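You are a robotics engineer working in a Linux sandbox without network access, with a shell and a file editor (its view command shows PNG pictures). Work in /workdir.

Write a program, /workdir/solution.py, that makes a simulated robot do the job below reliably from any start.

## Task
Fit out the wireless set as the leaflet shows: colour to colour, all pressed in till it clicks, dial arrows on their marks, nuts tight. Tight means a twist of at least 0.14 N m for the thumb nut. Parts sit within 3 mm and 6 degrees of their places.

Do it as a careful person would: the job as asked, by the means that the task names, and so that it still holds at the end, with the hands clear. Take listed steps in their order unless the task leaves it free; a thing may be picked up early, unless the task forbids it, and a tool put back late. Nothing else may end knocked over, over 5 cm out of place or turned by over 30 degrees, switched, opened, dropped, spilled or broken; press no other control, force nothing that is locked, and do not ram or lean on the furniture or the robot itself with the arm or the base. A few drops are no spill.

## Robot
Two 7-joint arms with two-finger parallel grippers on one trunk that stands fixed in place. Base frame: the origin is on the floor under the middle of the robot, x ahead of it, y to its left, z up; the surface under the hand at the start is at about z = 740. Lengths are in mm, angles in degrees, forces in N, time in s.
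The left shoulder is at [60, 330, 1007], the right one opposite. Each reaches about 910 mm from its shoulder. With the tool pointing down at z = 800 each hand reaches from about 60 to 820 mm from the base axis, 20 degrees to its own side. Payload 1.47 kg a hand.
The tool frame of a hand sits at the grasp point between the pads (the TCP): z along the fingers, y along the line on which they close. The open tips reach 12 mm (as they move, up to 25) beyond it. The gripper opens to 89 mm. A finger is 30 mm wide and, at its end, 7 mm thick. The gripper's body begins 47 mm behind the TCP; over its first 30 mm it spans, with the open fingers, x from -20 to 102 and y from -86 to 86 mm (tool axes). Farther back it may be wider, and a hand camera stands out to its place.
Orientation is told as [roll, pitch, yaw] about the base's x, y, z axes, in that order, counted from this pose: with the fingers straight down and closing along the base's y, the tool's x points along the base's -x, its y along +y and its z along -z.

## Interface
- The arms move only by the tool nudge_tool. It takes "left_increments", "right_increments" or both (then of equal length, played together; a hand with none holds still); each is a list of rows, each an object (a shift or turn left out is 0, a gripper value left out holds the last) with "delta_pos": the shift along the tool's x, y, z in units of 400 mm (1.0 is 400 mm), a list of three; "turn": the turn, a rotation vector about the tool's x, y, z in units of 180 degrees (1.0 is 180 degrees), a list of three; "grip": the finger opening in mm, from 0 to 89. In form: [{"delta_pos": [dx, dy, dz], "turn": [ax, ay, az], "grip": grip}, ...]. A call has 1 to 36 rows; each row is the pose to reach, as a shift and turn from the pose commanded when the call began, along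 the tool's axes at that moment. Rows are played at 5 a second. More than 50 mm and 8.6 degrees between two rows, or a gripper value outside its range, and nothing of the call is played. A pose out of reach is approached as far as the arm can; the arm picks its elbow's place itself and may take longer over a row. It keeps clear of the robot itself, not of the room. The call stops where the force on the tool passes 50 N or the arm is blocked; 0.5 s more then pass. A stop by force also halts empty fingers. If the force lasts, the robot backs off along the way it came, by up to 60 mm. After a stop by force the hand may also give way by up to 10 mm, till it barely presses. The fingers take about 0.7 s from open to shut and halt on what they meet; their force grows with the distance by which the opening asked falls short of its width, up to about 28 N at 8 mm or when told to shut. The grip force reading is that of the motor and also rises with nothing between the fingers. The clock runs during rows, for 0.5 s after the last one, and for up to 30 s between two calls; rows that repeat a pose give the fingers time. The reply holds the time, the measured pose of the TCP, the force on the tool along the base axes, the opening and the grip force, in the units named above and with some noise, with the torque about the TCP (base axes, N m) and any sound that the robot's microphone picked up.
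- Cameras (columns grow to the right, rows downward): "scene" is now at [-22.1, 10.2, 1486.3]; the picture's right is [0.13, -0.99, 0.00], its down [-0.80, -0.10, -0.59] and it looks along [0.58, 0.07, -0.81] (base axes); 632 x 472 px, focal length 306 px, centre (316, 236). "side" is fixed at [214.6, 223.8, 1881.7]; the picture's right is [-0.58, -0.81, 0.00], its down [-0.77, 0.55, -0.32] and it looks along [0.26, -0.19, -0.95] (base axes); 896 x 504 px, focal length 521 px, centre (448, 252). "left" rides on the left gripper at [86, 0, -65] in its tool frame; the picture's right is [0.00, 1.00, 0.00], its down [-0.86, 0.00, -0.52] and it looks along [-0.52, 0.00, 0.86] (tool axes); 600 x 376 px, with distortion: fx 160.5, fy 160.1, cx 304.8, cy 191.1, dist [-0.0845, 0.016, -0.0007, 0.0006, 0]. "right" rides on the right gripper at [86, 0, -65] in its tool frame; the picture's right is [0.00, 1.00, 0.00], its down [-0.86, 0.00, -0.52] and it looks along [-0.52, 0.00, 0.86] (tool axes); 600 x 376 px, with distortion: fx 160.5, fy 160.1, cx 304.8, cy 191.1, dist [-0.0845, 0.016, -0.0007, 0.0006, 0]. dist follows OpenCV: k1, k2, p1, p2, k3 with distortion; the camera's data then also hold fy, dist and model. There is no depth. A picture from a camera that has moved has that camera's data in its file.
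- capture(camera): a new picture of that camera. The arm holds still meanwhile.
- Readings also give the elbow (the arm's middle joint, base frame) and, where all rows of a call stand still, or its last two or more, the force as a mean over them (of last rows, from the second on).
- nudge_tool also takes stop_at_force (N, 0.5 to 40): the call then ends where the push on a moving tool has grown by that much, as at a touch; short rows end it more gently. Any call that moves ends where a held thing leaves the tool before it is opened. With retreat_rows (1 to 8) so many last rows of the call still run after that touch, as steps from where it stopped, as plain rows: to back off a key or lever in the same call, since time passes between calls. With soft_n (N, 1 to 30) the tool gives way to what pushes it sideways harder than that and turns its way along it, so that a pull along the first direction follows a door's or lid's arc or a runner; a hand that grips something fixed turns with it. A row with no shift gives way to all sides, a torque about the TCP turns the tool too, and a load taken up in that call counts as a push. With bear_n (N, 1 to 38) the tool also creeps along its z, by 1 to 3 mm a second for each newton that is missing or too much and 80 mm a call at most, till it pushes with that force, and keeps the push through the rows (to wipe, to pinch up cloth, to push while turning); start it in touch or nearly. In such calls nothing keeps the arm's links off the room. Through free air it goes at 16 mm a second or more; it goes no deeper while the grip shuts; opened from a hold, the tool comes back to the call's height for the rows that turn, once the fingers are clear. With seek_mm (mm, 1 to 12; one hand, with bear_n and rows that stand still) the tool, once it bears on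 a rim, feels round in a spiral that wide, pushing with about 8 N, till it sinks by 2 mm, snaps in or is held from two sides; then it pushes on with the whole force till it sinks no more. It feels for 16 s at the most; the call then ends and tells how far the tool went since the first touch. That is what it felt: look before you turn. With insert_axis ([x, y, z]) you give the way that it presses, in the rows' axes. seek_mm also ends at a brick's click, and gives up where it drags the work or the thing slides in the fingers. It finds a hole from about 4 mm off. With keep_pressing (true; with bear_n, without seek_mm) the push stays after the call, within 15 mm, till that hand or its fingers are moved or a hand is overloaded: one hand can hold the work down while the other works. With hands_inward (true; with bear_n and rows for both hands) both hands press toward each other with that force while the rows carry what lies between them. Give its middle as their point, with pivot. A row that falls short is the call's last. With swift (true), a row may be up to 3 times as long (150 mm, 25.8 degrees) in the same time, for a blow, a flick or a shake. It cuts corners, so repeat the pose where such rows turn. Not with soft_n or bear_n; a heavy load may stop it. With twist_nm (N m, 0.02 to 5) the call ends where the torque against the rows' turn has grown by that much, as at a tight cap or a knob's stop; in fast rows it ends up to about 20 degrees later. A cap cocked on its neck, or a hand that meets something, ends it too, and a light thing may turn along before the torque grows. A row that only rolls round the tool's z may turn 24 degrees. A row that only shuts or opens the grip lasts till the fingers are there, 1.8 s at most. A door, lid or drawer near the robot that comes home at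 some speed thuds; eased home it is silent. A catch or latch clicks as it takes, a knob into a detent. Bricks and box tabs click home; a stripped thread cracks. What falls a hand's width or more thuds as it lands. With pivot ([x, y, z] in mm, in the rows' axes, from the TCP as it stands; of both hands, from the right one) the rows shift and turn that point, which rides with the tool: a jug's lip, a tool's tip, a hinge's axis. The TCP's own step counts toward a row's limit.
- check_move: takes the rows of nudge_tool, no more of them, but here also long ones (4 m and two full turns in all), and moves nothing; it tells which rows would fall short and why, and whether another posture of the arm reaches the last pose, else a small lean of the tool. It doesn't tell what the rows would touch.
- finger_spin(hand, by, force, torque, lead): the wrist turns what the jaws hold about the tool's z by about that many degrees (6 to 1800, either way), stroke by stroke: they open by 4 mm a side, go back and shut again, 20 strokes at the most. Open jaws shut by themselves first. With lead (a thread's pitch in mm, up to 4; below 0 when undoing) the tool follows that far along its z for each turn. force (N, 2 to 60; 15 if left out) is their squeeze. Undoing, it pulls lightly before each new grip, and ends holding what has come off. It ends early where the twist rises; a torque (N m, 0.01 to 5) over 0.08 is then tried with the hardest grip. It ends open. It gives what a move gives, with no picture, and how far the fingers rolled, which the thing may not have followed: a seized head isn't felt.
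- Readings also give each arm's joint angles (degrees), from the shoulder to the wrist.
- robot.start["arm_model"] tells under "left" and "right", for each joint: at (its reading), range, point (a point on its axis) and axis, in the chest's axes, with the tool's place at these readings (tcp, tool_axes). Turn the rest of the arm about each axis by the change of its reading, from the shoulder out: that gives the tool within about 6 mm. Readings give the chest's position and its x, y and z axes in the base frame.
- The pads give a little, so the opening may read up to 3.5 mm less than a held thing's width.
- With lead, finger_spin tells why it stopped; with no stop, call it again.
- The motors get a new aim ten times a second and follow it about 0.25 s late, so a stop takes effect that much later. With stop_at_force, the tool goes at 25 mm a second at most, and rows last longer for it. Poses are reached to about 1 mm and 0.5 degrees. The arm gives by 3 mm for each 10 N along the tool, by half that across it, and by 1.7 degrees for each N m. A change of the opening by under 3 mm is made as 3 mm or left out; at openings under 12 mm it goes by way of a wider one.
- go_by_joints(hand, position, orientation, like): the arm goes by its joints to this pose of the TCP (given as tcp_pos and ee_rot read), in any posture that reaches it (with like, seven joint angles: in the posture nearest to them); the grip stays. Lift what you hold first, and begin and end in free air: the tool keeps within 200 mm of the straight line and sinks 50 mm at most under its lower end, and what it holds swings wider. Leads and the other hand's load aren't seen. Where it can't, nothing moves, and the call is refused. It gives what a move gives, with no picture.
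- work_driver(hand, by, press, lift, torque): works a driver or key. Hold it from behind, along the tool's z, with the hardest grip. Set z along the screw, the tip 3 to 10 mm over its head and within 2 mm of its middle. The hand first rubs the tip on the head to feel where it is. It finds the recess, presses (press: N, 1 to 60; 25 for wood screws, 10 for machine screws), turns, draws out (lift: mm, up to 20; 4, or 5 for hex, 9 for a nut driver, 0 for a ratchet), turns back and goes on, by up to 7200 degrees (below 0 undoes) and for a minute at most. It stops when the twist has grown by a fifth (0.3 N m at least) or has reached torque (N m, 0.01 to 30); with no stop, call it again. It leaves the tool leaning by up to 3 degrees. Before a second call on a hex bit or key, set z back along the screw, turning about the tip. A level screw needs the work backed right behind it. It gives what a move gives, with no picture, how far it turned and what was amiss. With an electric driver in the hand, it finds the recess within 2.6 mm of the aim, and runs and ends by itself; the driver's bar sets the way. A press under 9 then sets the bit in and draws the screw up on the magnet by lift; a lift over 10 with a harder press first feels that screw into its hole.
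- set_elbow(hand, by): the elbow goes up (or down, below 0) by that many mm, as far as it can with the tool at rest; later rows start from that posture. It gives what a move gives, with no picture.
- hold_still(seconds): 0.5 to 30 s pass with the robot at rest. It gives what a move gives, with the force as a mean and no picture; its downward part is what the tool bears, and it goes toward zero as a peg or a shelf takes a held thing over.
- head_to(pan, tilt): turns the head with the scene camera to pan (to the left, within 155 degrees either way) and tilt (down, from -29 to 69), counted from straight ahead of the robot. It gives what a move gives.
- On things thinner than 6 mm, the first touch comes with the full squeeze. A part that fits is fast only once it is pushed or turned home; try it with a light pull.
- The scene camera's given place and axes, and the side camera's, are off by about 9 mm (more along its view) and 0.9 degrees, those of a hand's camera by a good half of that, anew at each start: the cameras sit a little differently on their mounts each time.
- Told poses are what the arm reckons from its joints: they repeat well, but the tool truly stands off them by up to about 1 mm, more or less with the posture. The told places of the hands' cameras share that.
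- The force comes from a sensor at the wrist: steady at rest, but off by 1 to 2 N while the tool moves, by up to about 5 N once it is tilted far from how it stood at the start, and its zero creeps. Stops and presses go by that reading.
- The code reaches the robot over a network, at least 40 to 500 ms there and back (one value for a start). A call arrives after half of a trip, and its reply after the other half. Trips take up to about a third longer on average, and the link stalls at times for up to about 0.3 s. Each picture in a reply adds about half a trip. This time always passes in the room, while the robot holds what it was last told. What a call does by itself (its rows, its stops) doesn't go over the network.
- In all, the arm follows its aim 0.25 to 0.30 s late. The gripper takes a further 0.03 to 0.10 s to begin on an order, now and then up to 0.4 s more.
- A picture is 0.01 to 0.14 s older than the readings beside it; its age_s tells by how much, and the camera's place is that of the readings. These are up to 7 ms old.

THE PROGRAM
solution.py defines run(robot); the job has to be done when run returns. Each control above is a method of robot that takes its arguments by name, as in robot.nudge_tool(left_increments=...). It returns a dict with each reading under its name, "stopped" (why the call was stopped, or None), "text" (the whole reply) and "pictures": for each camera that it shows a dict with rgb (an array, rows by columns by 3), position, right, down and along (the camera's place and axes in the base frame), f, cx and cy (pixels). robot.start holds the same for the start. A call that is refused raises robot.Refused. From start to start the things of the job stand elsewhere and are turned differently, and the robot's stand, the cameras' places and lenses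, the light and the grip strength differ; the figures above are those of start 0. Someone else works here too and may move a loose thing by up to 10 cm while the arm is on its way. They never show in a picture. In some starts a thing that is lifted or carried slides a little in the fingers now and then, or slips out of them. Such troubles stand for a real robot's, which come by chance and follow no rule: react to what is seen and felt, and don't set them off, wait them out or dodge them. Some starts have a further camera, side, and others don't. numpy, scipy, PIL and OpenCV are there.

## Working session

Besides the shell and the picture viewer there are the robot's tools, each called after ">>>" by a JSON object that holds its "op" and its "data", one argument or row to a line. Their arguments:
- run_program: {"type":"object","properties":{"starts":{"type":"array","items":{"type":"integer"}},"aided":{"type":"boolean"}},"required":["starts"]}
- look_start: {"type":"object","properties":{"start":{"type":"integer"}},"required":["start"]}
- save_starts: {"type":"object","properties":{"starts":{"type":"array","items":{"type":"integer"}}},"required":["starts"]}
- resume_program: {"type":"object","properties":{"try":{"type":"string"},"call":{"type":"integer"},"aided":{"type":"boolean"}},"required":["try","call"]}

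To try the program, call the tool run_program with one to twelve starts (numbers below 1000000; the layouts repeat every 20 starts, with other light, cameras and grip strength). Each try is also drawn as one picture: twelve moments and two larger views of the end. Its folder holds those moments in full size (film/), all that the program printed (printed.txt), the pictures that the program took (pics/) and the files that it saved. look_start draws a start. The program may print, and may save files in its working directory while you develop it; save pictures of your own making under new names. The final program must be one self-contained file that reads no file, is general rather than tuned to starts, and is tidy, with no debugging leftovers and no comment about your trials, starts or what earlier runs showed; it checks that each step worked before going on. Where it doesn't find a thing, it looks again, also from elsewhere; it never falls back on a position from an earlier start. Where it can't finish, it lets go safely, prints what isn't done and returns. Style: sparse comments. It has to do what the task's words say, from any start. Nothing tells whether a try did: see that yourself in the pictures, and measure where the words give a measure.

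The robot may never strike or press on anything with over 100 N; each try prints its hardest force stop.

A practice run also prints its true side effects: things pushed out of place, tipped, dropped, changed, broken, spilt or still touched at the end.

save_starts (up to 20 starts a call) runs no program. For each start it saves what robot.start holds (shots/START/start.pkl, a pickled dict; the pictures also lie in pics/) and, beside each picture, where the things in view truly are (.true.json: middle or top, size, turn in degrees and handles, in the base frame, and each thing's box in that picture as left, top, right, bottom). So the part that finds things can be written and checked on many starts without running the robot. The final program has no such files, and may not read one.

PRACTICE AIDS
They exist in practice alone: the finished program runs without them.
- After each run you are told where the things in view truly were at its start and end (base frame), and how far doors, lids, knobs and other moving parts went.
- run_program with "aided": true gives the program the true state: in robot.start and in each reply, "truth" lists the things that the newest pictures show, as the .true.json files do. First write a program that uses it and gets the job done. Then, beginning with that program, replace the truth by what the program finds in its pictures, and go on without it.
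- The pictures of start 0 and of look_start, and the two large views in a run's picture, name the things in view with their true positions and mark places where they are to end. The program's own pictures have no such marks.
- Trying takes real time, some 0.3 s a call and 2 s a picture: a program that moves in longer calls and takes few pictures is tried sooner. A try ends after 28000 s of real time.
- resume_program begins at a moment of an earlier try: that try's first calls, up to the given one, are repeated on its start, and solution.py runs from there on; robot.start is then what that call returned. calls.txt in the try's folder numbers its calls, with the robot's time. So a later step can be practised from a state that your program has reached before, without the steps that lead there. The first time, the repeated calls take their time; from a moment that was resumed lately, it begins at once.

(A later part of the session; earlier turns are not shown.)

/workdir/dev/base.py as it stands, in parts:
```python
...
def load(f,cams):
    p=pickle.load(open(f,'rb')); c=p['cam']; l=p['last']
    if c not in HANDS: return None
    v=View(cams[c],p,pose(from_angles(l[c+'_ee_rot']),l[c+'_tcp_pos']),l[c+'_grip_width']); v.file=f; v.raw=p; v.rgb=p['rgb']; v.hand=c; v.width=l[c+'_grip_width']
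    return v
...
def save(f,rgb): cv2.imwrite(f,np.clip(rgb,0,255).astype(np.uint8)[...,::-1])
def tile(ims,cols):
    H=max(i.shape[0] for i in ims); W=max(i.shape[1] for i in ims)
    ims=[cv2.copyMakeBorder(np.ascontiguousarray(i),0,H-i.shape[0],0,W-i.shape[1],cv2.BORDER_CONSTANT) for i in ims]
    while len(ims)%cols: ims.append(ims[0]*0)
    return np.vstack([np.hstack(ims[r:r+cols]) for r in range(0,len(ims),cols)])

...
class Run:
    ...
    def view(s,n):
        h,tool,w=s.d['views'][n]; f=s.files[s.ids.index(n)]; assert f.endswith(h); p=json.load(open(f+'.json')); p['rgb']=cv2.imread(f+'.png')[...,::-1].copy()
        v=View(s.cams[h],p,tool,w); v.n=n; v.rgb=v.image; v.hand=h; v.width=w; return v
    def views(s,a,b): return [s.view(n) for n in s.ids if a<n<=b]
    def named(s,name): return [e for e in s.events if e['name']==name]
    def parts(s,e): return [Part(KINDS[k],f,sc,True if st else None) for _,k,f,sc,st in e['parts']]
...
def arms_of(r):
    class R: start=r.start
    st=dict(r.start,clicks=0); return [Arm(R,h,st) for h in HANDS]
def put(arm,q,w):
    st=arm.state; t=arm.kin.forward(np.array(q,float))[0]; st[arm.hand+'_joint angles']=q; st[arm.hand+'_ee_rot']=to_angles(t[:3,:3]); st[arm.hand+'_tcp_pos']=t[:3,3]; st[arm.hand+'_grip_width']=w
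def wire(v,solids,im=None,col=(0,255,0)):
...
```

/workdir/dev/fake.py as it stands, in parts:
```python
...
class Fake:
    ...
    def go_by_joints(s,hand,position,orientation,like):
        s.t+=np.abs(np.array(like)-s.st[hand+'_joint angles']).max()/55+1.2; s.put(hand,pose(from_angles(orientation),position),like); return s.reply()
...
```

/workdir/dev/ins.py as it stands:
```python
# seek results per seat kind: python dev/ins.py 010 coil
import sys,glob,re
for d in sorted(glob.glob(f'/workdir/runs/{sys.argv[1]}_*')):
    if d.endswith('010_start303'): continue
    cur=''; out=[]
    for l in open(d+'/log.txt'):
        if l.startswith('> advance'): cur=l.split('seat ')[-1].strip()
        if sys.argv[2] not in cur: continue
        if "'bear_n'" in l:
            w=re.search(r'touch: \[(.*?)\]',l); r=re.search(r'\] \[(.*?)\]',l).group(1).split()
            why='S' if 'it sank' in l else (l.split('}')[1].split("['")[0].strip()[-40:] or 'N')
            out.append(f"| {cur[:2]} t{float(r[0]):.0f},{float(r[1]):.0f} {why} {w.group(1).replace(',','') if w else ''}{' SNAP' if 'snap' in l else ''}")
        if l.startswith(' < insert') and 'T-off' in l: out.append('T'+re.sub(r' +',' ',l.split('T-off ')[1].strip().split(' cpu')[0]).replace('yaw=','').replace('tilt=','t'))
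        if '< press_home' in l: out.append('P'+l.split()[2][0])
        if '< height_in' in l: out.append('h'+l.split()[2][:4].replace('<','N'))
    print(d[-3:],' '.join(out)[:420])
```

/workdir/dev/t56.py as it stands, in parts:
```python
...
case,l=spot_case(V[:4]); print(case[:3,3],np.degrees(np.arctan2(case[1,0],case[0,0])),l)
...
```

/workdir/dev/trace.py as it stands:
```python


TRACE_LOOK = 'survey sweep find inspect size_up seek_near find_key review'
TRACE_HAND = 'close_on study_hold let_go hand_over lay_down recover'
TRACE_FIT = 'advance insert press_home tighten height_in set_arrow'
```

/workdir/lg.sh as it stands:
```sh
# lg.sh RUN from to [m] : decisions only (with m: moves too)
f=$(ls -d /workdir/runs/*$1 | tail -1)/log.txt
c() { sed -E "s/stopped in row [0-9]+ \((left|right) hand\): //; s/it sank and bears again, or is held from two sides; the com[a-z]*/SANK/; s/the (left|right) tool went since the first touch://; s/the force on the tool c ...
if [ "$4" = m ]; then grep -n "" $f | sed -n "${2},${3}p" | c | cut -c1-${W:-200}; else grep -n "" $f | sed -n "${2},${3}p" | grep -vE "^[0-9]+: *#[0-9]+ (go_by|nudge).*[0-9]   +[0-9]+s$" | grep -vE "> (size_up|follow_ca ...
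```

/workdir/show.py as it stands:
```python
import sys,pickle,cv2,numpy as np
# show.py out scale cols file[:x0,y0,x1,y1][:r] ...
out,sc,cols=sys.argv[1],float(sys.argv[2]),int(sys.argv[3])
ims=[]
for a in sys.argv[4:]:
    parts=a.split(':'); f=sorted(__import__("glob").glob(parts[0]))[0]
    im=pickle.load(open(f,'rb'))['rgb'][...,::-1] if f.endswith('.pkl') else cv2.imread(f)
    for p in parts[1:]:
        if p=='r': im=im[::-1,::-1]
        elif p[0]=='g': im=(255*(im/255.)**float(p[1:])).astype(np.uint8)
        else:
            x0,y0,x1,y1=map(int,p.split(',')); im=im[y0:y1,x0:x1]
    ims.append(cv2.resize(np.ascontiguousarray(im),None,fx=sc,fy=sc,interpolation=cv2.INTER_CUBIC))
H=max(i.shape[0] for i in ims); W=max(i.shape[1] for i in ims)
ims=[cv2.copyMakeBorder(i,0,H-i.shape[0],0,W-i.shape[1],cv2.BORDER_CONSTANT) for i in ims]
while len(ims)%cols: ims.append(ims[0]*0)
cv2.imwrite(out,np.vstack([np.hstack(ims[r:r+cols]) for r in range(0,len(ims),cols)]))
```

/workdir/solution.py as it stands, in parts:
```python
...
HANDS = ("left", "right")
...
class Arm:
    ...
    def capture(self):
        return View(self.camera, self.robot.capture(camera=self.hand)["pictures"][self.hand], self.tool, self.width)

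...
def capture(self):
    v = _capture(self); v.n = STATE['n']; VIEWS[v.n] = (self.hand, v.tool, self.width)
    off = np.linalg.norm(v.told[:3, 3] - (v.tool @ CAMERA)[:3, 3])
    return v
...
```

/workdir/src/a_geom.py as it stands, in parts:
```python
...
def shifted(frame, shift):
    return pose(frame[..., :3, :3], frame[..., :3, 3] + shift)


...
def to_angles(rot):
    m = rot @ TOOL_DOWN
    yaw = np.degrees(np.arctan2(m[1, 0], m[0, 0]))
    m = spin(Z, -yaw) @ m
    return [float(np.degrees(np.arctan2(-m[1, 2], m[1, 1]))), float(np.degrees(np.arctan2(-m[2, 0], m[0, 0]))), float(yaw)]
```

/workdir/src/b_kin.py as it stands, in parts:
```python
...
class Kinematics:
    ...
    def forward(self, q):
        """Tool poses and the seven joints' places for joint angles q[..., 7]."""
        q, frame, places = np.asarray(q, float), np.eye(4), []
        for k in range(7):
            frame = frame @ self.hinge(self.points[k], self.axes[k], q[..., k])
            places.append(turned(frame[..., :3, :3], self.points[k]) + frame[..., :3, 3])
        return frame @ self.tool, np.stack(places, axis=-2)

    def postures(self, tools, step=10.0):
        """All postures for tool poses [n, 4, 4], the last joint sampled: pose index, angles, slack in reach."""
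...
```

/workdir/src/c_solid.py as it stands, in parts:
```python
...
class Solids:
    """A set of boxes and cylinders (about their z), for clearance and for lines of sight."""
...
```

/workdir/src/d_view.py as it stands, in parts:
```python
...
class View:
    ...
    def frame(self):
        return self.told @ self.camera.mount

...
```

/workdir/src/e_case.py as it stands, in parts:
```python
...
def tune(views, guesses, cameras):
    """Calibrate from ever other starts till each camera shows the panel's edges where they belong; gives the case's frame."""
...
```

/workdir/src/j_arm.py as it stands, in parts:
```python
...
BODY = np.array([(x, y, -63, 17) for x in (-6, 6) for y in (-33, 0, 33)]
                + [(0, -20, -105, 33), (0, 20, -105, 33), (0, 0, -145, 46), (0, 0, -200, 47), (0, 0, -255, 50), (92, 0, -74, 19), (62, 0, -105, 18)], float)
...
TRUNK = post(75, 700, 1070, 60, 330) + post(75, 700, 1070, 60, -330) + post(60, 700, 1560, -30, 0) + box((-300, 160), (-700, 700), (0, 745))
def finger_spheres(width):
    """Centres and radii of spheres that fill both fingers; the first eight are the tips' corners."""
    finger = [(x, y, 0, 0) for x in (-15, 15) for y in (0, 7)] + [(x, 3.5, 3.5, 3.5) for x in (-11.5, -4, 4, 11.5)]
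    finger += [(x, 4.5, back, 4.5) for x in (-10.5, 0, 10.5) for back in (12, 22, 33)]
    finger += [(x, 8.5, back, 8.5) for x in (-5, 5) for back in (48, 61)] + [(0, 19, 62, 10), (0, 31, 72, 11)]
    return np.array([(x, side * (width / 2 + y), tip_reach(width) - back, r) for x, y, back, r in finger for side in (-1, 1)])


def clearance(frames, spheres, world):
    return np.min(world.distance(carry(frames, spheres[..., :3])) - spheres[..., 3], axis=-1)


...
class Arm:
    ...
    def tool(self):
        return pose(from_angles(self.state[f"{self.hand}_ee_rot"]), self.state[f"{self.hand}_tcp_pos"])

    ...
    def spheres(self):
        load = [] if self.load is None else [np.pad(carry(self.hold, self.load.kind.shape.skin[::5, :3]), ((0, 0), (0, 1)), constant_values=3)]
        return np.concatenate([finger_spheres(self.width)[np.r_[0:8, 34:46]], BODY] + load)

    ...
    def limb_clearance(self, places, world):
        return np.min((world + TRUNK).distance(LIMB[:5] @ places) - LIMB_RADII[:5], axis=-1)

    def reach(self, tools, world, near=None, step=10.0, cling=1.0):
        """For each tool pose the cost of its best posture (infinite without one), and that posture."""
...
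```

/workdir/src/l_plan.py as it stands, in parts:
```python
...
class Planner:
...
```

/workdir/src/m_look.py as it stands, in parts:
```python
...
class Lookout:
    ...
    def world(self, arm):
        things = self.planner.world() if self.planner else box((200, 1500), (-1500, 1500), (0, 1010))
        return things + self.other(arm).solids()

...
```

View /tmp/a.png

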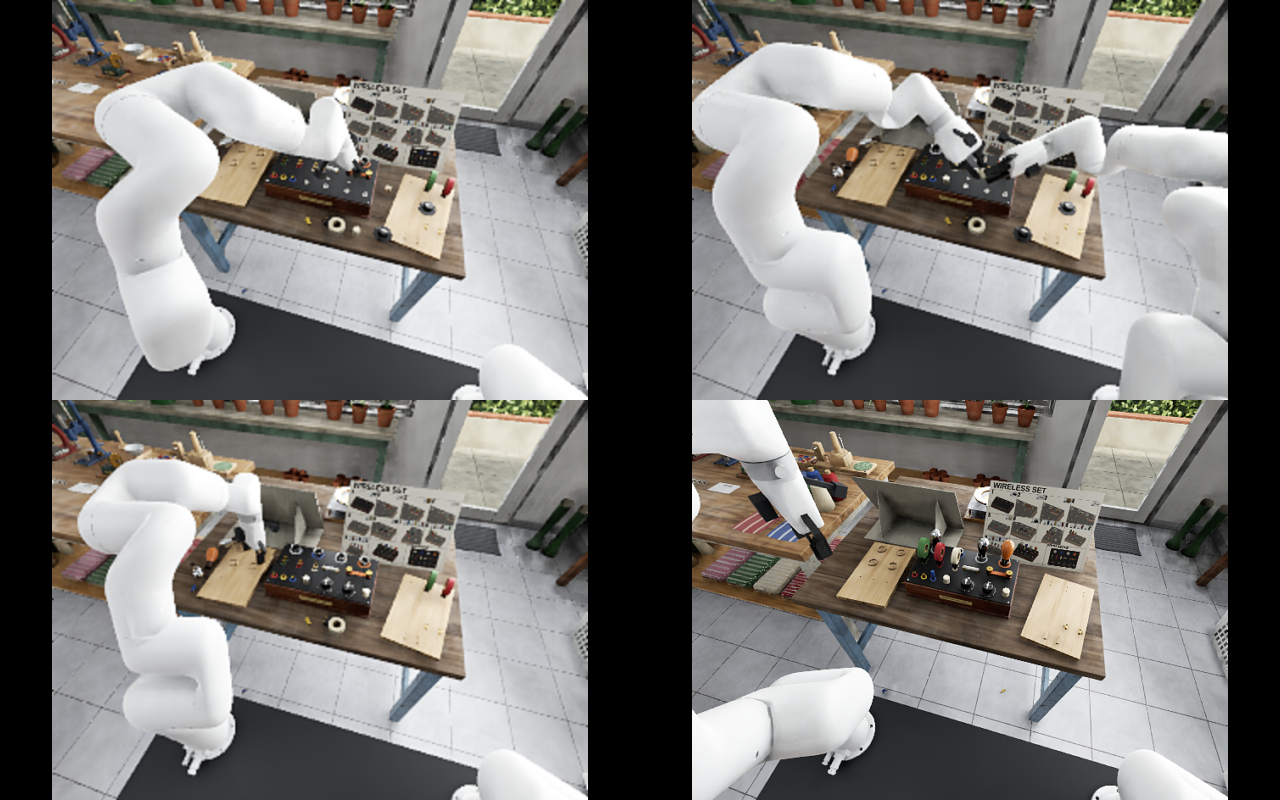

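```bash
cd /workdir && python show.py /tmp/a.png 2 3 $(for f in 00_0s 01_56s 02_105s 03_196s 04_423s 05_791s; do echo runs/010_start311/film/$f.png:100,120,320,320; done); grep -n "heard" runs/010_start311/log.txt | head -4 | cut -c1-220;  grep -n "^ *#" runs/010_start311/log.txt | awk -F'[][]' '{split($2,a," "); if (a[2]>380 && a[1]<560 && a[3]<1000) print}' | head -20 | cut -c1-150
```

```text
201:  #190 go_by l t=450 [431.4 441.7 812.1] [ -0.   0. 174.] F [-0.1  0.  -0.2] g 88.7   ['heard: crash'] 5s
552:  #448 nudge l t=1040 [651.4 154.8 857.5] [  0.   0. -75.] F [-0.1  0.2  2.7] g 0.0 {'stop_at_force': 40} row 26 (left): the force on the tool changed by as much as was asked;  ['heard: snap'] 9s
593:  #476 nudge l t=1094 [570.5 224.1 842.6] [  0.  -0. 150.] F [-1.8 -0.5  0.6] g 23.6 {'bear_n': 38, 'seek_mm': 3} row 3 (left): it sank and bears again, or is held from two sides ['the left tool went since the first 
654:  #514 nudge l t=1162 [568.   16.7 854. ] [ -0. -31.  45.] F [-0.1  0.1  0.7] g 23.6 {'bear_n': 38, 'seek_mm': 3} row 3 (left): it sank and bears again, or is held from two sides ['the left tool went since the first 
29:  #40 go_by l t=64 [383.8 390.8 942.5] [  0.  15. 180.] F [-0.1  0.1 -0.1] g 88.7    2s
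30:  #41 go_by l t=66 [364.9 447.9 891.8] [  0.  15. 180.] F [-0.5  0.1 -0.1] g 88.7    1s
31:  #43 go_by l t=68 [463.7 448.8 941.7] [  0.  15. 180.] F [-0.2  0.6 -0.2] g 88.7    2s
32:  #44 go_by l t=70 [464.7 447.5 892.2] [  0.  15. 180.] F [-0.4  0.4  0. ] g 88.7    2s
33:  #46 go_by l t=72 [550.2 389.7 941.4] [   0.   15. -180.] F [-0.3  0.3  0. ] g 88.7    2s
41:  #58 go_by l t=87 [465.1 644.9 941.2] [  0.  15. 180.] F [-0.4  0.3 -0.1] g 88.7    2s
42:  #59 go_by l t=89 [464.2 644.1 891.7] [  0.  15. 180.] F [-0.3 -0.3  0.1] g 88.7    3s
43:  #61 go_by l t=91 [365.5 644.1 941.3] [  0.  15. 180.] F [-0.3 -0.3  0. ] g 88.7    2s
44:  #62 go_by l t=93 [364.7 644.9 891.6] [  0.  15. 180.] F [-0.4  0.   0.3] g 88.7    2s
133:  #140 go_by l t=223 [527.6 450.  927.5] [   0.  -24. -180.] F [0.  0.4 0. ] g 88.7    2s
134:  #141 go_by l t=224 [536.  507.9 818.7] [  0. -24. 180.] F [0.  0.  0.4] g 88.7    1s
135:  #143 go_by l t=227 [523.1 515.6 818.4] [ -0. -24. -60.] F [0.2 0.2 0.1] g 88.7    2s
137:  #146 go_by l t=233 [523.2 501.1 817.8] [ -0. -24.  60.] F [0.1 0.1 0.2] g 88.7    3s
144:  #148 go_by l t=239 [528.3 509.3 828.5] [  0.  -0. -29.] F [-0.1 -0.1  0.1] g 88.7    7s
145:  #150 nudge l t=241 [528.5 509.5 805.2] [  0.  -0. -29.] F [-0.2  0.   0.1] g 41.2    2s
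146:  #151 nudge l t=243 [528.4 508.7 782.8] [  0.  -0. -29.] F [-0.3  0.  -0.3] g 41.2 {'stop_at_force': 7}   3s
147:  #152 nudge l t=244 [528.3 509.  783. ] [  0.  -0. -29.] F [ 0.  -0.1 -0.1] g 21.1    2s
149: #153 nudge l t=246 [527.7 509.1 795.2] [  0.  -0. -29.] F [-0.4 -0.2 -0.3] g 21.1    2s
150: #154 nudge l t=247 [528.3 509.1 837.9] [ -0.   0. -29.] F [-0.3 -0.1 -0.4] g 21.1    2s
189:  #181 go_by l t=435 [433.9 437.3 913. ] [   0.   -7. -150.] F [-0.4 -0.1  0.2] g 88.7    3s
```

View /tmp/a.png

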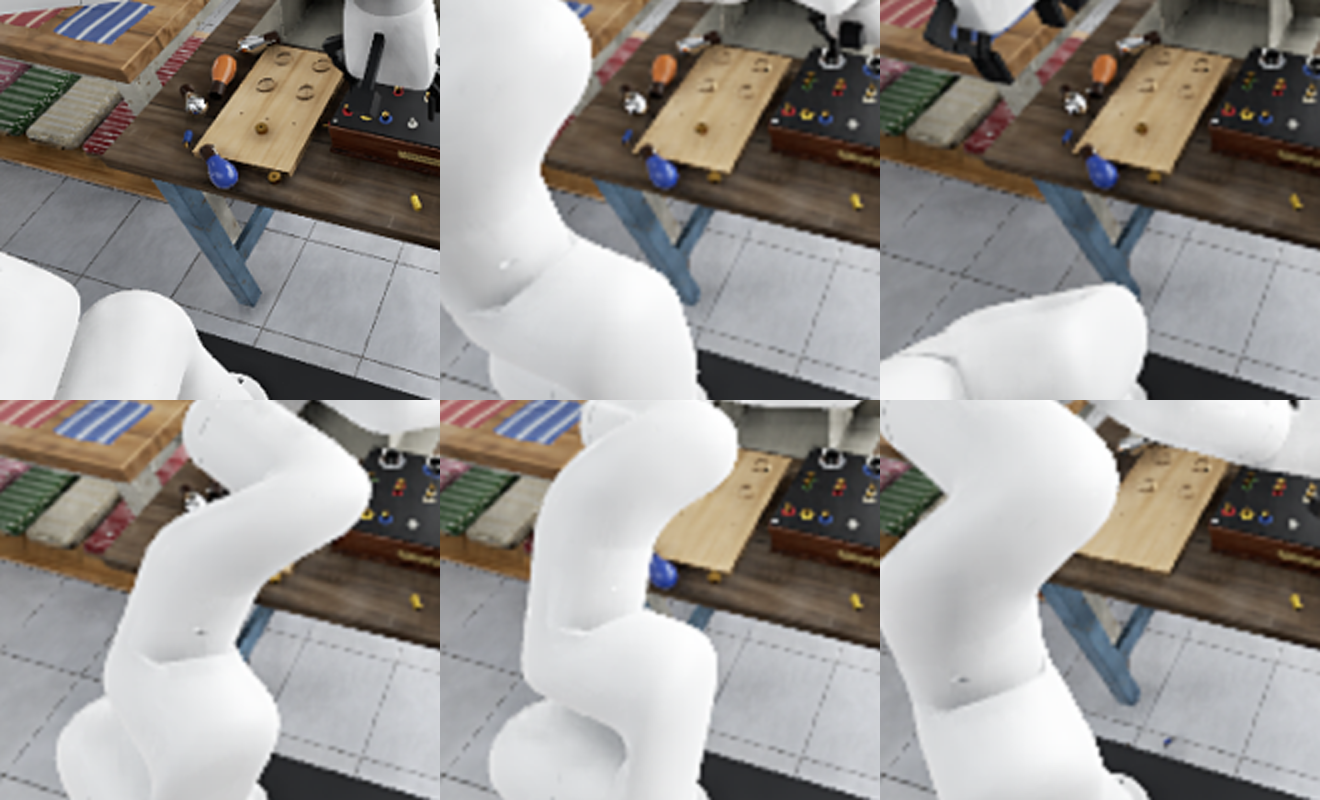

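```bash
cd /workdir && W=210 bash lg.sh 311 184 206 m | sed 's/| T-off[^>]*>/>/g'; cat > dev/t58.py <<'E'
exec(open('/workdir/dev/base.py').read())
r=Run('311'); room=r.room
V=r.views(180,192); e=[e for e in r.named('inspect') if e['n0']>=175][0]
P=r.parts(e); b=[p for p in P if p.kind.name=='blue valve'][0]; print(b.frame.round(2),b.score)
save('/tmp/a.png',tile([wire(v,b.solids) for v in V[:4]],2))
for v in V: print(v.n,v.tool[:3,3].round(),clearance(v.tool,np.r_[finger_spheres(89),BODY],b.solids))
E
python dev/t58.py
```

```text
184:  #179 go_by l t=432 [654.3 96.4 893.7] [0 -24 -120] g 88.7
185: < height_in 0.47 <nut [649.9 89.2 839.7] z[0 0 100] x-1 s=0.77 >
186:< advance  <nut [649.8 89.1 839.2] z[0 0 100] x-90 s=0.77 >
187:> advance <nut [439.6 441.8 747.5] z[0 0 100] x-122 s=0.71 > seat nut
188: > inspect <nut [439.6 441.8 747.5] z[0 0 100] x-122 s=0.71 >
189:  #181 go_by l t=435 [433.9 437.3 913 ] [0 -7 -150] g 88.7
190:  #182 go_by l t=437 [432 437.9 801.9] [0 -7 -150] F [0 -0.3 0 ] g 88.7
191:  #184 go_by l t=440 [414.5 313.6 853.1] [0 -24 95] g 88.7
192:  #185 go_by l t=441 [373.5 448.1 802.1] [-0 -24 95] F [-0.1 -0.3 0 ] g 88.7
193:  #187 go_by l t=443 [372.1 448.8 852.2] [0 -24 95] g 88.7
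194:  #188 go_by l t=445 [431.9 445.9 802.1] [0 -24 -30] g 88.7
195:  > size_up <nut [439.6 441.8 747.5] z[0 0 100] x-122 s=0.71 > [v183 v186 v189]
196:  < size_up True <nut [439.5 441.4 747.5] z[0 0 100] x-122 s=0.62 >
197: < inspect True <nut [439.5 441.4 747.5] z[0 0 100] x-122 s=0.62 >
198: > route <nut [439.5 441.4 747.5] z[0 0 100] x-122 s=0.62 > seat nut True
199: < route move 3.2 [grip left w22 [3.6 -7.1 19.4] z[0 0 -100] x117] -> [649.7 19.1 839.2] z[0 0 100] x-27 SEAT
200: > close_on <nut [439.5 441.4 747.5] z[0 0 100] x-122 s=0.62 > grip left w22 [3.6 -7.1 19.4] z[0 0 -100] x117
201:  #190 go_by l t=450 [431.4 441.7 812.1] [-0 0 174] g 88.7 [heard: crash]
202:  #192 nudge l t=452 [431.4 442.1 789.5] [-0 -0 174] g 31.6
203:  #193 nudge l t=454 [431.6 442.5 766.9] [-0 -0 174] g 31.6 {saf: 7}  
204:  #194 nudge l t=455 [431.6 442.6 767 ] [-0 -0 174] g 21.1
205: < close_on  <nut [439.5 441.4 747.5] z[0 0 100] x-122 s=0.62 >
206: #195 nudge l t=456 [431.2 442.5 778.6] [-0 -0 174] g 21.1
[[  0.15   0.83  -0.53 425.41]
 [  0.04  -0.55  -0.84 537.74]
 [ -0.99   0.1   -0.11 765.08]
 [  0.     0.     0.     1.  ]] 0.6347699808623397
183 [432. 438. 802.] 17.580873489379883
186 [374. 448. 802.] 37.32218933105469
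189 [432. 446. 802.] 27.947853088378906
191 [431. 442. 812.] 23.74138832092285
```

View /tmp/a.png

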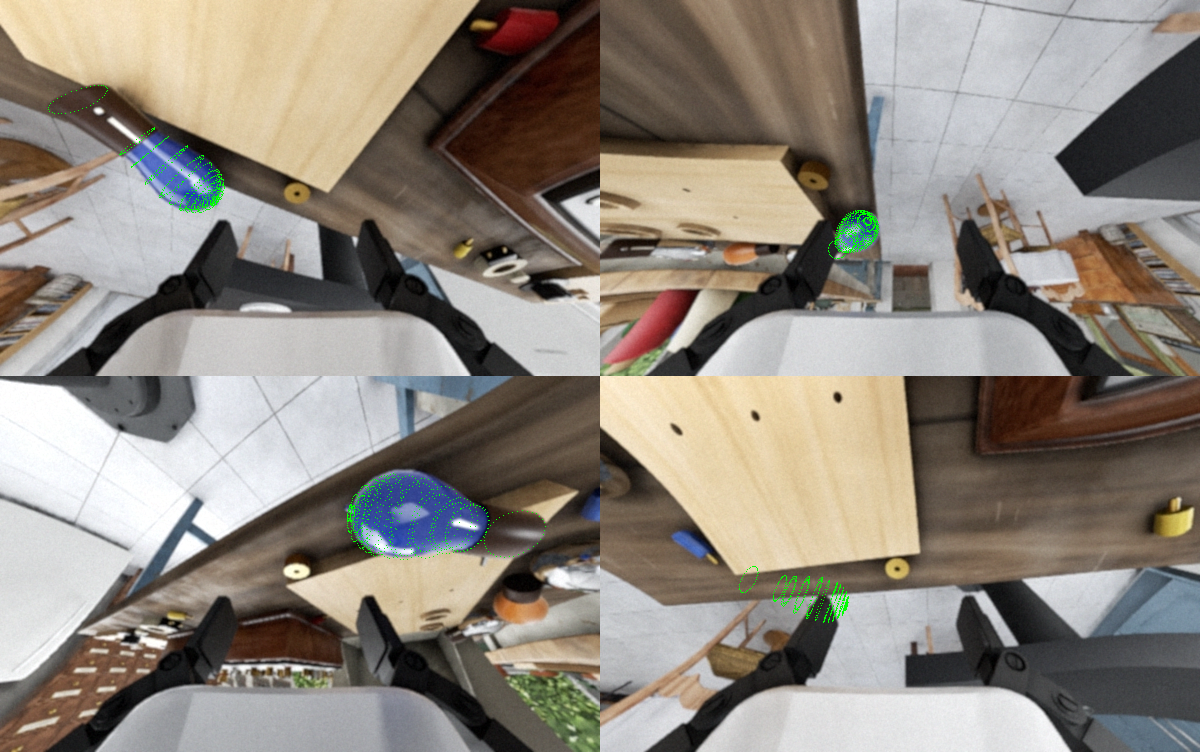

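```bash
cd /workdir && cat > dev/t58.py <<'E'
exec(open('/workdir/dev/base.py').read())
r=Run('311'); room=r.room
e=[e for e in r.named('inspect') if e['n0']>=175][0]
P=r.parts(e); b=[p for p in P if p.kind.name=='blue valve'][0]
L,R=arms_of(r); a,c=r.view(189).tool,r.view(191).tool
e2=[e for e in r.named('study_hold') if e['n0']>=190][0]
cost,(qa,)=L.reach(a[None],Solids(),None,2.5); cost,(qc,)=L.reach(c[None],Solids(),qa,2.5); print(qa,qc,L.kin.low,L.kin.high)
i,Q,s=L.kin.postures(c[None],5.); print(np.unique((Q[:,6]/40).round())*40)
put(L,qa,89)
T=L.kin.forward(np.linspace(qa,qc,21))[0]
for t in T[::2]: print(t[:3,3].round(),np.round(to_angles(t[:3,:3])),clearance(t,L.spheres(),b.solids).round(),clearance(t,np.r_[finger_spheres(89),BODY],b.solids).round())
E
python dev/t58.py
```

```text
[ -32.94   17.93   -6.28  131.19 -129.71  -32.1  -112.5 ] [ 13.93   0.73 -30.53 145.34   0.33  33.97 -22.5 ] [-175. -116. -175.   -3. -175.  -95. -175.] [175. 118. 175. 181. 175. 178. 175.]
[-160.  -80.  -40.   -0.   40.   80.  120.  160.]
[432. 446. 802.] [ -0. -24. -30.] 28.0 28.0
[475. 454. 812.] [ -1. -28. -10.] 48.0 48.0
[508. 469. 824.] [ -5. -30.  12.] 63.0 63.0
[530. 486. 835.] [-11. -31.  35.] 69.0 69.0
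[539. 502. 844.] [-18. -29.  58.] 69.0 69.0
[537. 516. 848.] [-23. -24.  80.] 66.0 66.0
[525. 523. 847.] [-25. -17. 100.] 56.0 56.0
[506. 520. 841.] [-23.  -9. 119.] 43.0 43.0
[482. 506. 832.] [-18.  -3. 138.] 39.0 39.0
[456. 480. 821.] [-10.   1. 156.] 45.0 45.0
[431. 442. 812.] [ -0.  -0. 174.] 24.0 24.0
```

```bash
cd /workdir
cat > lm.sh <<'E'
W=230 bash /workdir/lg.sh $1 $2 $3 m | grep -v "go_by\|STRAYED\|REFUSED\|> \(size_up\|fit_hold\|best_spin\|route\|let_go\|study\|find\|sweep\|review\|close_on\|inspect\|recover\|height_in\|press_home\|in_the_way\|put_aside\)\|< \(let_go\|study_hold\|find\|sweep\|recover\|review\|close_on\)" | sed "${4:-s/| T-off[^>]*>/>/g}; s/stopped in row [0-9]* ([a-z]* hand)://; s/row [0-9]* ([a-z]*)://; s/it sank and bears again, or is held from two sides/SANK/; s/\[stops so far[^]]*\]//; s/nudge //" | cut -c1-${C:-175}
E
python dev/ins.py 010 plug | cut -c1-170 | head -50; bash lm.sh 311 1165 1251
```

```text
301 | re t-0,-40 S 0.6 -0.3 -23.9 SNAP T[-3.1 -3.3 11.8] -144.0 t0> | ye t0,-6 S 0.5 0.3 -35.8 SNAP T[ 2.4 1.2 27.1] -72.0 t0> | bl t1,18 S 0.1 0.1 -16.9 SNAP T[-0.8 1.5 
308 | re t-1,40 S 2.8 1.0 -19.0 | re t0,-16 S -3.6 2.2 -12.2 SNAP T[ 4.7 -1.4 1.9] -134.0 t2> | ye t0,-12 S 0.2 1.2 -21.7 SNAP T[ 0.4 0.5 11.1] -11.0 t0> | bl t0,70 S 1.0
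309 | re t-1,21 S 0.2 3.0 -13.4 | re t-0,16 S 3.0 -6.2 -10.6 | re t1,15 S 0.7 -2.2 -8.9 | re t1,-40 S 1.3 0.1 -18.2 | re t1,-32 S -3.8 0.5 -11.3 | re t0,-32 S 2.7 -7.4 -1
311 | ye t0,19 S -2.0 -2.6 -23.5 | ye t-1,16 S 0.3 -5.3 -12.1 | ye t1,15 N -9.5 -3.9 -1.9 | bl t1,-32 S -0.1 -1.2 -16.7 SNAP T[0.6 2.3 6.7] 178.0 t0>
313 | re t-1,-0 S -1.3 -4.9 -24.8 | re t-0,-0 S 1.2 1.1 -9.4 SNAP T[-2.6 -3.4 13.7] -26.0 t0> | ye t1,-20 S -0.8 0.2 -23.5 SNAP T[-0.6 -3.6 10.4] 69.0 t1>
314 | re t-0,-38 S 1.1 0.0 -24.3 SNAP T[ 0.1 -3.4 12.1] -33.0 t0> | ye t0,-31 S -0.2 -0.5 -11.3 SNAP T[-0.8 -0.2 3.8] -76.0 t0> | bl t0,70 S -2.2 0.1 -14.7 SNAP T[-2.4 -0
316 | re t-1,-30 S 0.0 1.6 -12.4 SNAP T[ 0.2 -1. 2.9] -2.0 t3> | ye t0,1 S 2.1 -0.4 -23.1 SNAP T[-3.3 1. 15.4] -117.0 t2> | bl t0,17 S 0.8 -0.2 -12.0 SNAP T[-0.5 -1.1 2.4
317 | re t0,69 S 0.7 -0.4 -19.7 SNAP T[0.5 1.5 8.5] 64.0 t0> | bl t-0,70 S 2.7 0.3 -19.2 | bl t-0,48 N -2.9 8.9 -1.3 | bl t0,53 N -13.0 7.5 -4.4 | bl t2,-30 S -1.2 -0.4 -
318 | re t0,-33 S -0.6 0.0 -4.9 T[-0.2 0.6 0.5] -42.0 t1> h1.19 PT | ye t4,71 S 0.6 3.2 -19.3 SNAP T[-1.8 -3.8 4.4] -132.0 t4> | bl t0,19 S -0.5 0.6 -22.7 SNAP T[ 0.9 -2.
1168: < hand_over  right
1169: > insert left <yellow plug [575.9 34.6 937.4] z[-62 69 37] x44 s=0.65 > seat yellow plug [570.4 309.1 839.2] z[0 0 100] x30
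1174:  #865 l t=1658 [567.2 303.1 892.3] [-0 15 -120] g 13.9
1177:   < fit_hold [[573.8 314.6 863.7] z[-11 -19 98] x-135 0.32 0.25]
1178:   #867 r t=1659 [330.2 -439.9 1130.4] [-0 0 -120] g 88.7
1183:   #872 r t=1667 [537.5 244.5 880.1] [0 -39 60] F [0.5 -6.5 -0.1] g 88.7
1190:   < fit_hold [[572.3 311.5 863.7] z[0 0 100] x-135 0.45 0.27]
1192:  #880 l t=1683 [565 299.9 882.3] [-0 15 -120] g 13.9
1193:  #881 l t=1690 [563.5 296.8 855.1] [0 19 -119] g 13.6 {bear_n: 38, seek_mm: 3}  SANK [ [-2.0, -2.6, -23.5]]
1194:  #882 l t=1692 [563.5 296.9 890.7] [0 19 -119] g 13.6
1197:   < fit_hold [[572.5 313 865.4] z[-14 -25 96] x-134 0.38 0.28]
1199:   < fit_hold [[572.5 313 865.4] z[-14 -25 96] x-134 0.38 0.28]
1201:  #884 l t=1693 [565.3 300.8 882.3] [-0 15 -120] g 13.6
1202:  #885 l t=1702 [565.2 295 855.5] [-1 16 -119] F [-0.6 0.1 1.7] g 13.6 {bear_n: 38, seek_mm: 4}  SANK [ [0.3, -5.3, -12.1]]
1203:  #886 l t=1704 [565.6 294.6 891.3] [-1 16 -119] g 13.6
1206:   < fit_hold [[573.6 309.5 865.4] z[-11 -21 97] x-135 0.34 0.20]
1208:   < fit_hold [[573.6 309.5 865.4] z[-11 -21 97] x-135 0.34 0.20]
1210:  #888 l t=1706 [564.9 299.7 881.8] [0 15 -120] g 13.6
1211:  #889 l t=1719 [555.3 294.5 854 ] [1 15 -119] F [-3.5 0.8 15.2] g 13.6 {bear_n: 38, seek_mm: 5}  [ [-9.5, -3.9, -1.9]]
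1212:  #890 l t=1722 [553.9 295 882.9] [0 15 -119] F [0.2 -0.2 0 ] g 13.6
1213:  #891 l t=1723 [555.1 294.6 890.8] [1 15 -119] g 13.6
1214:  ~ the yellow plug did not go in
1215: ! insert TROUBLE the yellow plug did not go in
1216:! advance TROUBLE the yellow plug did not go in
1218: > lay_down left <yellow plug [560.6 303.8 861.6] z[-1 0 100] x-134 s=0.65 > arr(240, 4, 4)
1219:  ~ there is no room for the hand
1220: ! lay_down TROUBLE there is no room for the hand
1221: > lay_down left <yellow plug [560.6 303.8 861.6] z[-1 0 100] x-134 s=0.65 > arr(960, 4, 4)
1222:  ~ there is no room for the hand
1223: ! lay_down TROUBLE there is no room for the hand
1224: #892 l t=1726 [555 294.2 853.8] [1 15 -119] F [-1.3 -0.4 2.7] g 13.6 {saf: 4}  FORCE asked;  
1226:  #893 l t=1728 [555 295.2 853.9] [1 15 -119] g 18.0
1227:  #894 l t=1729 [554.1 293.3 863.4] [1 15 -119] g 18.0
1228:  #895 l t=1730 [547.7 284.7 902.3] [1 15 -119] g 18.0
1231:> advance <yellow plug [560.5 303.4 824.6] z[-1 0 100] x-134 s=0.65 > seat yellow plug
1233:  #896 l t=1732 [547.8 284.8 902.5] [1 15 -119] F [-0.1 -0.2 0 ] g 88.7 [heard: thud, thud]
1240:  < size_up False <yellow plug [560.5 303.4 824.6] z[-1 0 100] x-134 s=0.23 >
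1241:  > seek_near <yellow plug None s=0.23 > [560.5 303.4 824.6]
1248:  < seek_near 
1249:  ~ the yellow plug was not where it had been seen
1250: ! inspect TROUBLE the yellow plug was not where it had been seen
1251:! advance TROUBLE the yellow plug was not where it had been seen
```

```bash
cd /workdir && python dev/sm.py 010 | grep -v "^303\|^311" | cut -c1-900; bash lm.sh 313 1540 1610 | head -48
```

```text
301 link:moved@104; nut:rest; cartridge:press,press,loose@382,again@437,press,press,loose@476,press,press,loose@545,rv,press,press,loose@697,press,press,loose@777,press,press,loose@847,rv,press,press,loose@978,press,press,loose@1047,press,press; greenC:press; redC:press; creamC:h,press; silverV:moved@1712,rest; blueV:rest; silverV:rest; orangeV:rest,noway@2075 {'STRAYED': 15, 'REFUSED': 4, '~ no clear way': 10} END 15:09:30 cpu 123 rss 582 t 2706.5
308 nut:moved@134; nut:lost@228; knob:lost@396,miss@425,miss@455,rv,miss@547,miss@580,miss@610,rv,press; redP:noway@910,rest,noway@968,rest,lost@1008,rv,lost@1082; yellowP:h,stray@1178,rest,h; blueP:lost@1292,lost@1319,miss@1345,rv; greenC:press; redC:press; creamC:lost@1591,lost@1621,lost@1651,rv,cant@1724,cant@1743,cant@1761,rv,cant@1831,cant@1854,cant@1878,rv,cant@1946; silverV:rest; blueV:rest; silverV:rest; orangeV:stray@2300,stray@2322,stray@2344,rv,stray@2409,stray@2431,stray@2453,rv,stray@2516,stray@2538,stray@2560,rv,stray@2622; creamC:press; orangeV:stray@2702,stray@2724,rv,STOP@2785,stray@2807,stray@2829,rv,stray@2891,stray@2913,stray@2935,rv,stray@2997,stray@3019 {'STRAYED': 26, '~ out of reach': 9, '~ no clear way': 54, 'REFUSED': 8} END 15:22:57 cpu 282 rss 580 t 3612.6
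309 cartridge:press,press,loose@352,press,press,loose@420,cant@438,rv,press,press,loose@574,press,press,loose@646,press,press,loose@716,rv,press,press,loose@854,press,press,loose@925,press,press,loose@995,rv,press,press,loose@1129; redP:h,again@1439,again@1463,notin@1467,rest,lost@1509,again@1559,again@1571,notin@1575,rest,rv,h; blueP:lost@1811,h; greenC:press; redC:press; creamC:cant@2000,cant@2019,cant@2038,rv,cant@2107,cant@2126,cant@2145,rv,cant@2213,cant@2232,cant@2251,rv,cant@2320; silverV:rest,noroom@2355,rest,moved@2396,rest,again@2496,again@2500,again@2503,notin@2508,rest,noroom@2562,lost@2622,rv; blueV:rest; silverV:miss@2852,miss@2883,miss@2916,rv,slip@2990,rest {'STRAYED': 26, '~ out of reach': 8, 'REFUSED': 28, '~ no clear way': 41}   END 15:35:58 cpu 190 rss 579 t 4001.3
313 cartridge:miss@272,press,press,loose@349,press,press,loose@429,rv,press,press,loose@572,press,press,loose@650,press,press,loose@729,rv,press,press,loose@864,press,press,loose@941,press,press,loose@1019,rv,press,press,loose@1161; knob:lost@1229; redP:h,again@1468; blueP:noroom@1571,rest,noroom@1625,rest,noroom@1681,rest,rv,noroom@1790,rest,reach@1831,reach@1850,rv,noway@1922,reach@1940,noroom@1973,rest,rv,noway@2067; redC:press; creamC:press; silverV:rest; blueV:rest; silverV:rest; orangeV:rest; blueP:noway@2675,noway@2694,rv,reach@2753,noroom@2788,rest,noway@2832,rv {'~ out of reach': 6, 'STRAYED': 16, '~ no clear way': 82, 'REFUSED': 2}   END 15:32:43 cpu 217 rss 581 t 4002.2
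314 link:loose@121; cartridge:miss@313,press; redP:lost@613; greenC:press; redC:reach@851,h,press; silverV:rest,lost@1058,rest,rest,lost@1178,lost@1208,rest,lost@1281,rv,rest; blueV:rest; silverV:rest; orangeV:cant@1646,cant@1670,cant@1688,rv,rv,cant@1779,cant@1797,cant@1815,rv,rv,cant@1909,cant@1927,cant@1951,rv,rv,cant@2042,cant@2060,cant@2078,rv,rv,cant@2174,cant@2199,cant@2223,rv,rv,cant@2318,cant@2342,cant@2360,rv,rv,cant@2454,cant@2478 {'~ out of reach': 7, 'STRAYED': 13, '~ no clear way': 7, 'REFUSED': 10} END 15:13:04 cpu 153 rss 579 t 3318.9
316 nut:noroom@247; cartridge:press,press,loose@398,press,press,loose@469,press,press,loose@540,rv,press,press,loose@671,press,press,loose@744,press,press,loose@821,rv,press,press,loose@964,press,press,loose@1035,press,press,loose@1105,rv,press,press,loose@1235; greenC:press; redC:press; creamC:press; silverV:rest; blueV:lost@1940,h,rest; silverV:cant@2093,cant@2113,cant@2132,rv,rest; orangeV:rest; cartridge:miss@2399,press {'STRAYED': 11, '~ out of reach': 3, 'REFUSED': 4, '~ no clear way': 11} END 15:32:57 cpu 141 rss 551 t 3752.3
317 link:loose@130; nut:noway@206,h; cartridge:press,press,loose@417,press,press,loose@497,press,press,loose@577,rv,again@697,press,press,loose@737,press,press,loose@809,press; knob:press; knob:lost@950; redP:rv,rv,rv; blueP:again@1364,again@1378,notin@1383,h; greenC:press; redC:press; creamC:press; silverV:moved@1672,moved@1695,stray@1720,rest; blueV:rest,noroom@1861,rest,rest; silverV:stray@2011,rv,miss@2080,lost@2097,rv,rest; orangeV:rest,rv,rv,rv {'STRAYED': 17, '~ no clear way': 21, 'REFUSED': 6} END 15:23:50 cpu 168 rss 564 t 3519.9
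318 nut:cant@203; cartridge:press,press,loose@339,miss@362,press; knob:noway@483; redP:rest,press; yellowP:reach@761,reach@786; blueP:h,rv; greenC:press; redC:press; creamC:press; silverV:rest,rest; blueV:rest; orangeV:rest {'STRAYED': 8, '~ no clear way': 13, '~ out of reach': 2, 'REFUSED': 10} END 14:53:55 cpu 102 rss 571 t 2179.1
1542:  ~ no clear way
1543:  ~ no clear way
1547:  < size_up True <blue plug [450.2 287.5 746.9] z[-93 -37 2] x-167 s=0.79 >
1548: < inspect True <blue plug [450.2 287.5 746.9] z[-93 -37 2] x-167 s=0.79 >
1550: < route move 8.4 [grip left w14 [-20.7 -0.1 24.8] z[50 0 -87] x-180] -> [536.5 207.9 839.2] z[0 0 100] x95 SEAT
1558:  #1165 l t=2479 [423.5 276.9 790.5] [0 59 -158] g 33.9
1559:  #1166 l t=2481 [426.9 278.5 768.5] [0 59 -158] g 33.9 {saf: 7}  
1560:  #1167 l t=2482 [427 278.4 767.5] [0 59 -158] g 13.6
1562: #1168 l t=2484 [427.1 277.7 779.8] [0 59 -158] g 13.6
1563: #1169 l t=2485 [427.4 278 823.1] [0 59 -158] g 13.6
1564: > insert left <blue plug [450.1 287 802 ] z[-93 -37 2] x-161 s=0.79 > seat blue plug [536.5 207.9 839.2] z[0 0 100] x95
1565:  ~ no clear way
1566:  ~ no clear way
1567:  ~ no clear way
1568:  ~ no clear way
1569:  ~ there is no room for the hand
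1570: ! insert TROUBLE there is no room for the hand
1571:! advance TROUBLE there is no room for the hand
1573: > lay_down left <blue plug [450.1 287 802 ] z[-93 -37 2] x-161 s=0.79 > arr(240, 4, 4)
1574:  ~ no clear way
1575:  ~ no clear way
1576:  ~ no clear way
1577:  ~ there is no room for the hand
1578: ! lay_down TROUBLE there is no room for the hand
1579: > lay_down left <blue plug [450.1 287 802 ] z[-93 -37 2] x-161 s=0.79 > arr(960, 4, 4)
1580:  ~ no clear way
1581:  ~ no clear way
1582:  ~ no clear way
1583:  ~ no clear way
1584:  ~ there is no room for the hand
1585: ! lay_down TROUBLE there is no room for the hand
1586: #1170 l t=2501 [427.7 278 767.7] [0 59 -158] g 13.6 {saf: 4}  FORCE asked;  
1588:  #1171 l t=2502 [427.7 278.1 767.7] [0 59 -158] g 27.6
1589:  #1172 l t=2504 [426 277.6 777.5] [0 59 -158] F [0.2 -0.3 0 ] g 27.6
1590:  #1173 l t=2506 [419.8 275.4 817 ] [0 59 -158] g 27.6
1593:> advance <blue plug [450.5 287 746.6] z[-93 -37 2] x-161 s=0.79 > seat blue plug
1595:  #1174 l t=2507 [419.9 275.1 816.8] [0 59 -158] g 88.9
1604:  < size_up True <blue plug [449.9 287.2 746.9] z[-94 -33 2] x132 s=0.79 >
1605: < inspect True <blue plug [449.9 287.2 746.9] z[-94 -33 2] x132 s=0.79 >
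1607: < route move 8.6 [grip left w14 [-20.7 -0.9 24.8] z[50 2 -87] x-178] -> [536.5 207.9 839.2] z[0 0 100] x93 SEAT
```

```bash
cd /workdir && cat dev/fake.py | head -70; cat > dev/t58.py <<'E'
exec(open('/workdir/dev/base.py').read())
r=Run('313'); room=r.room
e=[e for e in r.named('insert') if 'trouble' in e][0]; a=e['args'][0]
L,R=arms_of(r); put(L,a[6],a[3]); P=r.parts(e); L.load=[p for p in P if p.kind.name=='blue plug'][0]; L.hold=a[4]
pl=Planner(room,[L,R],P); W=pl.world()
print(L.q,L.kin.forward(L.q)[1].round(),clearance(L.tool,L.spheres(),W),clearance(L.tool,L.spheres(),TRUNK),L.limb_clearance(L.kin.forward(L.q)[1],W))
for up in (20,50,110,190):
    c,q=L.reach(shifted(L.tool,up*Z)[None],W,L.q,4.); print(up,c,q, clearance(shifted(L.tool,up*Z),L.spheres(),W+TRUNK))
E
python dev/t58.py
```

```text
# kinematic dry run with perception stubbed: python dev/fake.py N
exec(open('/workdir/dev/base.py').read())
n=int(sys.argv[1]); os.makedirs(f'/tmp/fake{n}',exist_ok=True); os.chdir(f'/tmp/fake{n}')
exec(open('/workdir/dev/trace.py').read()); SUBSETS=None; exec(compile(open('/workdir/dev/wrap.py').read(),'/workdir/dev/wrap.py','exec'))
ROOM,FOUND=pickle.load(open(f'/workdir/ds/found{n}.pkl','rb'))
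class Fake:
    class Refused(Exception): pass
    def __init__(s):
        s.start=pickle.load(open(f'/workdir/shots/{n}/start.pkl','rb')); s.st={k:v for k,v in s.start.items() if k.startswith(HANDS)}; s.t=0
        s.K={h:Kinematics(s.start['arm_model'][h],pose(np.array(s.start['chest axes']).T,s.start['chest position'])) for h in HANDS}
        s.T={h:pose(from_angles(s.st[h+'_ee_rot']),s.st[h+'_tcp_pos']) for h in HANDS}
    def put(s,h,T,q=None):
        q0=np.array(s.st[h+'_joint angles']) if q is None else np.array(q); _,Q,_=s.K[h].postures(T[None],.5)
        d=np.abs(Q-q0).max(1) if len(Q) else [999]
        if np.min(d)>30: log('FAKE UNREACHED',fr(T),np.min(d)); return False
        s.T[h]=T; s.st[h+'_joint angles']=Q[d.argmin()].tolist(); s.st[h+'_tcp_pos']=T[:3,3].tolist(); s.st[h+'_ee_rot']=to_angles(T[:3,:3]); return True
    def reply(s,text='',stopped=None): return dict(s.st,time=s.t,text=text,stopped=stopped)
    def nudge_tool(s,**kw):
        for h in HANDS:
            rows=kw.get(h+'_increments')
            if not rows: continue
            assert len(rows)<=36,len(rows); T0=s.T[h]; s.t+=len(rows)*.2+.5
            for r in rows:
                if not s.put(h,T0@twist(np.r_[np.array(r.get('delta_pos',[0,0,0]))*400,np.array(r.get('turn',[0,0,0]))*180])): break
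                if 'grip' in r: s.st[h+'_grip_width']=r['grip'] if r['grip']>0 or len(rows)>1 else WANT[0]
            if 'bear_n' in kw:
                s.t+=14; s.put(h,shifted(s.T[h],-WANT[1]*Z)); return s.reply('heard: snap' if WANT[2] else '')
        return s.reply()
    def go_by_joints(s,hand,position,orientation,like):
        s.t+=np.abs(np.array(like)-s.st[hand+'_joint angles']).max()/55+1.2; s.put(hand,pose(from_angles(orientation),position),like); return s.reply()
    def finger_spin(s,hand,**k): s.t+=140; s.put(hand,shifted(s.T[hand],-4*Z)); return s.reply('','torque')
    def capture(s,camera):
        C=s.T[camera]@CAMERA; return dict(pictures={camera:dict(s.start['pictures'][camera],position=C[:3,3],right=C[:3,0],down=C[:3,1],along=C[:3,2])})
WANT=[0,0,0]
_c=Handler.close_on
def close_on(self,part,grip,*a): WANT[0]=grip.width-1; return _c(self,part,grip,*a)
Handler.close_on=close_on
_i=Fitter.insert
def insert(self,arm,seat,target): WANT[1]=seat.entry+3; WANT[2]=seat.kind.name not in('link','nut','knob'); return _i(self,arm,seat,target)
Fitter.insert=insert
spot_case=lambda v:(ROOM.case,.4); find_tray=lambda v,c,e:ROOM.trays[(e+1)//2]; balance=lambda *a:None
calibrate=lambda v,c,*a:(c,np.ones(50,bool))
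def measure(self,v): self.near,self.right,self.left,self.far,self.extras=ROOM.near,ROOM.right,ROOM.left,ROOM.far,ROOM.extras
def measure_back(self,v,c): self.back=union(leaning_wall(f[0,3]-h[0]+3,f[1,3]-h[1]+3,f[1,3]+h[1]-3) for f,h in zip(ROOM.back.frames,ROOM.back.halves))
Room.measure,Room.measure_back=measure,measure_back
def find_parts(parts,*a):
    for p in parts:
        for i,(k,f,s) in enumerate(FOUND):
            if k==p.kind.name: p.frame,p.score=f,s; del FOUND[i]; break
_refine=refine
def refine(shape,frames,views,*a): _refine(shape,frames,views,*a); return frames
match=lambda k,f,*a:np.full(len(f),.6); polish=lambda k,f,*a:(f[0],.6); fit_at=lambda k,p,pl,*a:(pose(),0); best_spin=lambda k,f,*a:(f,.6)
run(Fake())
[ 47.2  29.   -2.4 165.1  59.6 -64.4  14.9] [[  60.  330. 1007.]
 [  60.  330. 1007.]
 [ 156.  226. 1263.]
 [ 189.  194. 1238.]
 [ 189.  204.  887.]
 [ 189.  204.  887.]
 [ 308.  231.  900.]] 13.272857666015625 86.01319885253906 34.78544616699219
20 [1.19] [[ 48.17  23.06  -2.51 166.07  62.59 -62.01  10.  ]] 13.444114685058594
50 [1.48] [[ 56.83  14.34  -9.56 166.73  68.23 -57.18   2.  ]] 33.227516174316406
110 [3.29] [[127.03  -6.84 -78.41 163.39  80.48 -61.   -22.  ]] 75.40430450439453
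190 [1.56] [[ 41.96 -15.69   6.45 154.14  99.74 -53.23 -50.  ]] 104.73878479003906
```

```bash
cd /workdir && cat src/*.py > solution.py && cat >> solution.py <<'E'


def run(robot):
    import pickle
    np.set_printoptions(precision=1, suppress=True, linewidth=200)
    d = pickle.load(open('/workdir/runs/010_start311/events.pkl', 'rb'))
    class R: start = d['start']; Refused = robot.Refused
    r = robot.hold_still(seconds=0.5)
    st = dict(d['start'], clicks=0); st.update({k: v for k, v in r.items() if k.startswith(HANDS)})
    L = Arm(R, 'left', st); L.robot = robot
    e = [e for e in d['events'] if e['name'] == 'close_on' and e['n0'] >= 185][0]
    then = e['args'][0][2] @ e['args'][1][2]; tool = d['views'][191][1]
    _, (q,) = L.reach(then[None], Solids(), L.q, 2.5); _, (q,) = L.reach(tool[None], Solids(), q, 1.25, 6.0)
    a = L.q; print('from', a, 'to', q)
    def go(q):
        t0 = robot.hold_still(seconds=0.5)['time']; t = L.kin.forward(q)[0]
        try: r = robot.go_by_joints(hand='left', position=t[:3, 3].tolist(), orientation=to_angles(t[:3, :3]), like=list(q))
        except robot.Refused as x: print('refused', str(x)[:80]); return
        print(np.array(r['left_tcp_pos']), 'dq', np.abs(np.array(r['left_joint angles']) - q).max().round(1), 'dt %.1f' % (r['time'] - t0), [l for l in r['text'].split('\n') if l.startswith('heard')])
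    for v in np.linspace(a, q, 7)[1:]: go(v)
    robot.capture(camera='left')
    for v in np.linspace(q, a, 7)[1:]: go(v)
    robot.capture(camera='left')
    print('single'); go(q); robot.capture(camera='left'); print(robot.hold_still(seconds=2)['text'][-200:])
E
sed -n 185,192p runs/010_start311/calls.txt
```

```text
185 441.2 s go_by_joints
186 441.4 s capture
187 442.7 s go_by_joints
188 445.4 s go_by_joints
189 445.6 s capture
190 449.8 s go_by_joints
191 450.0 s capture
192 452.1 s nudge_tool
```

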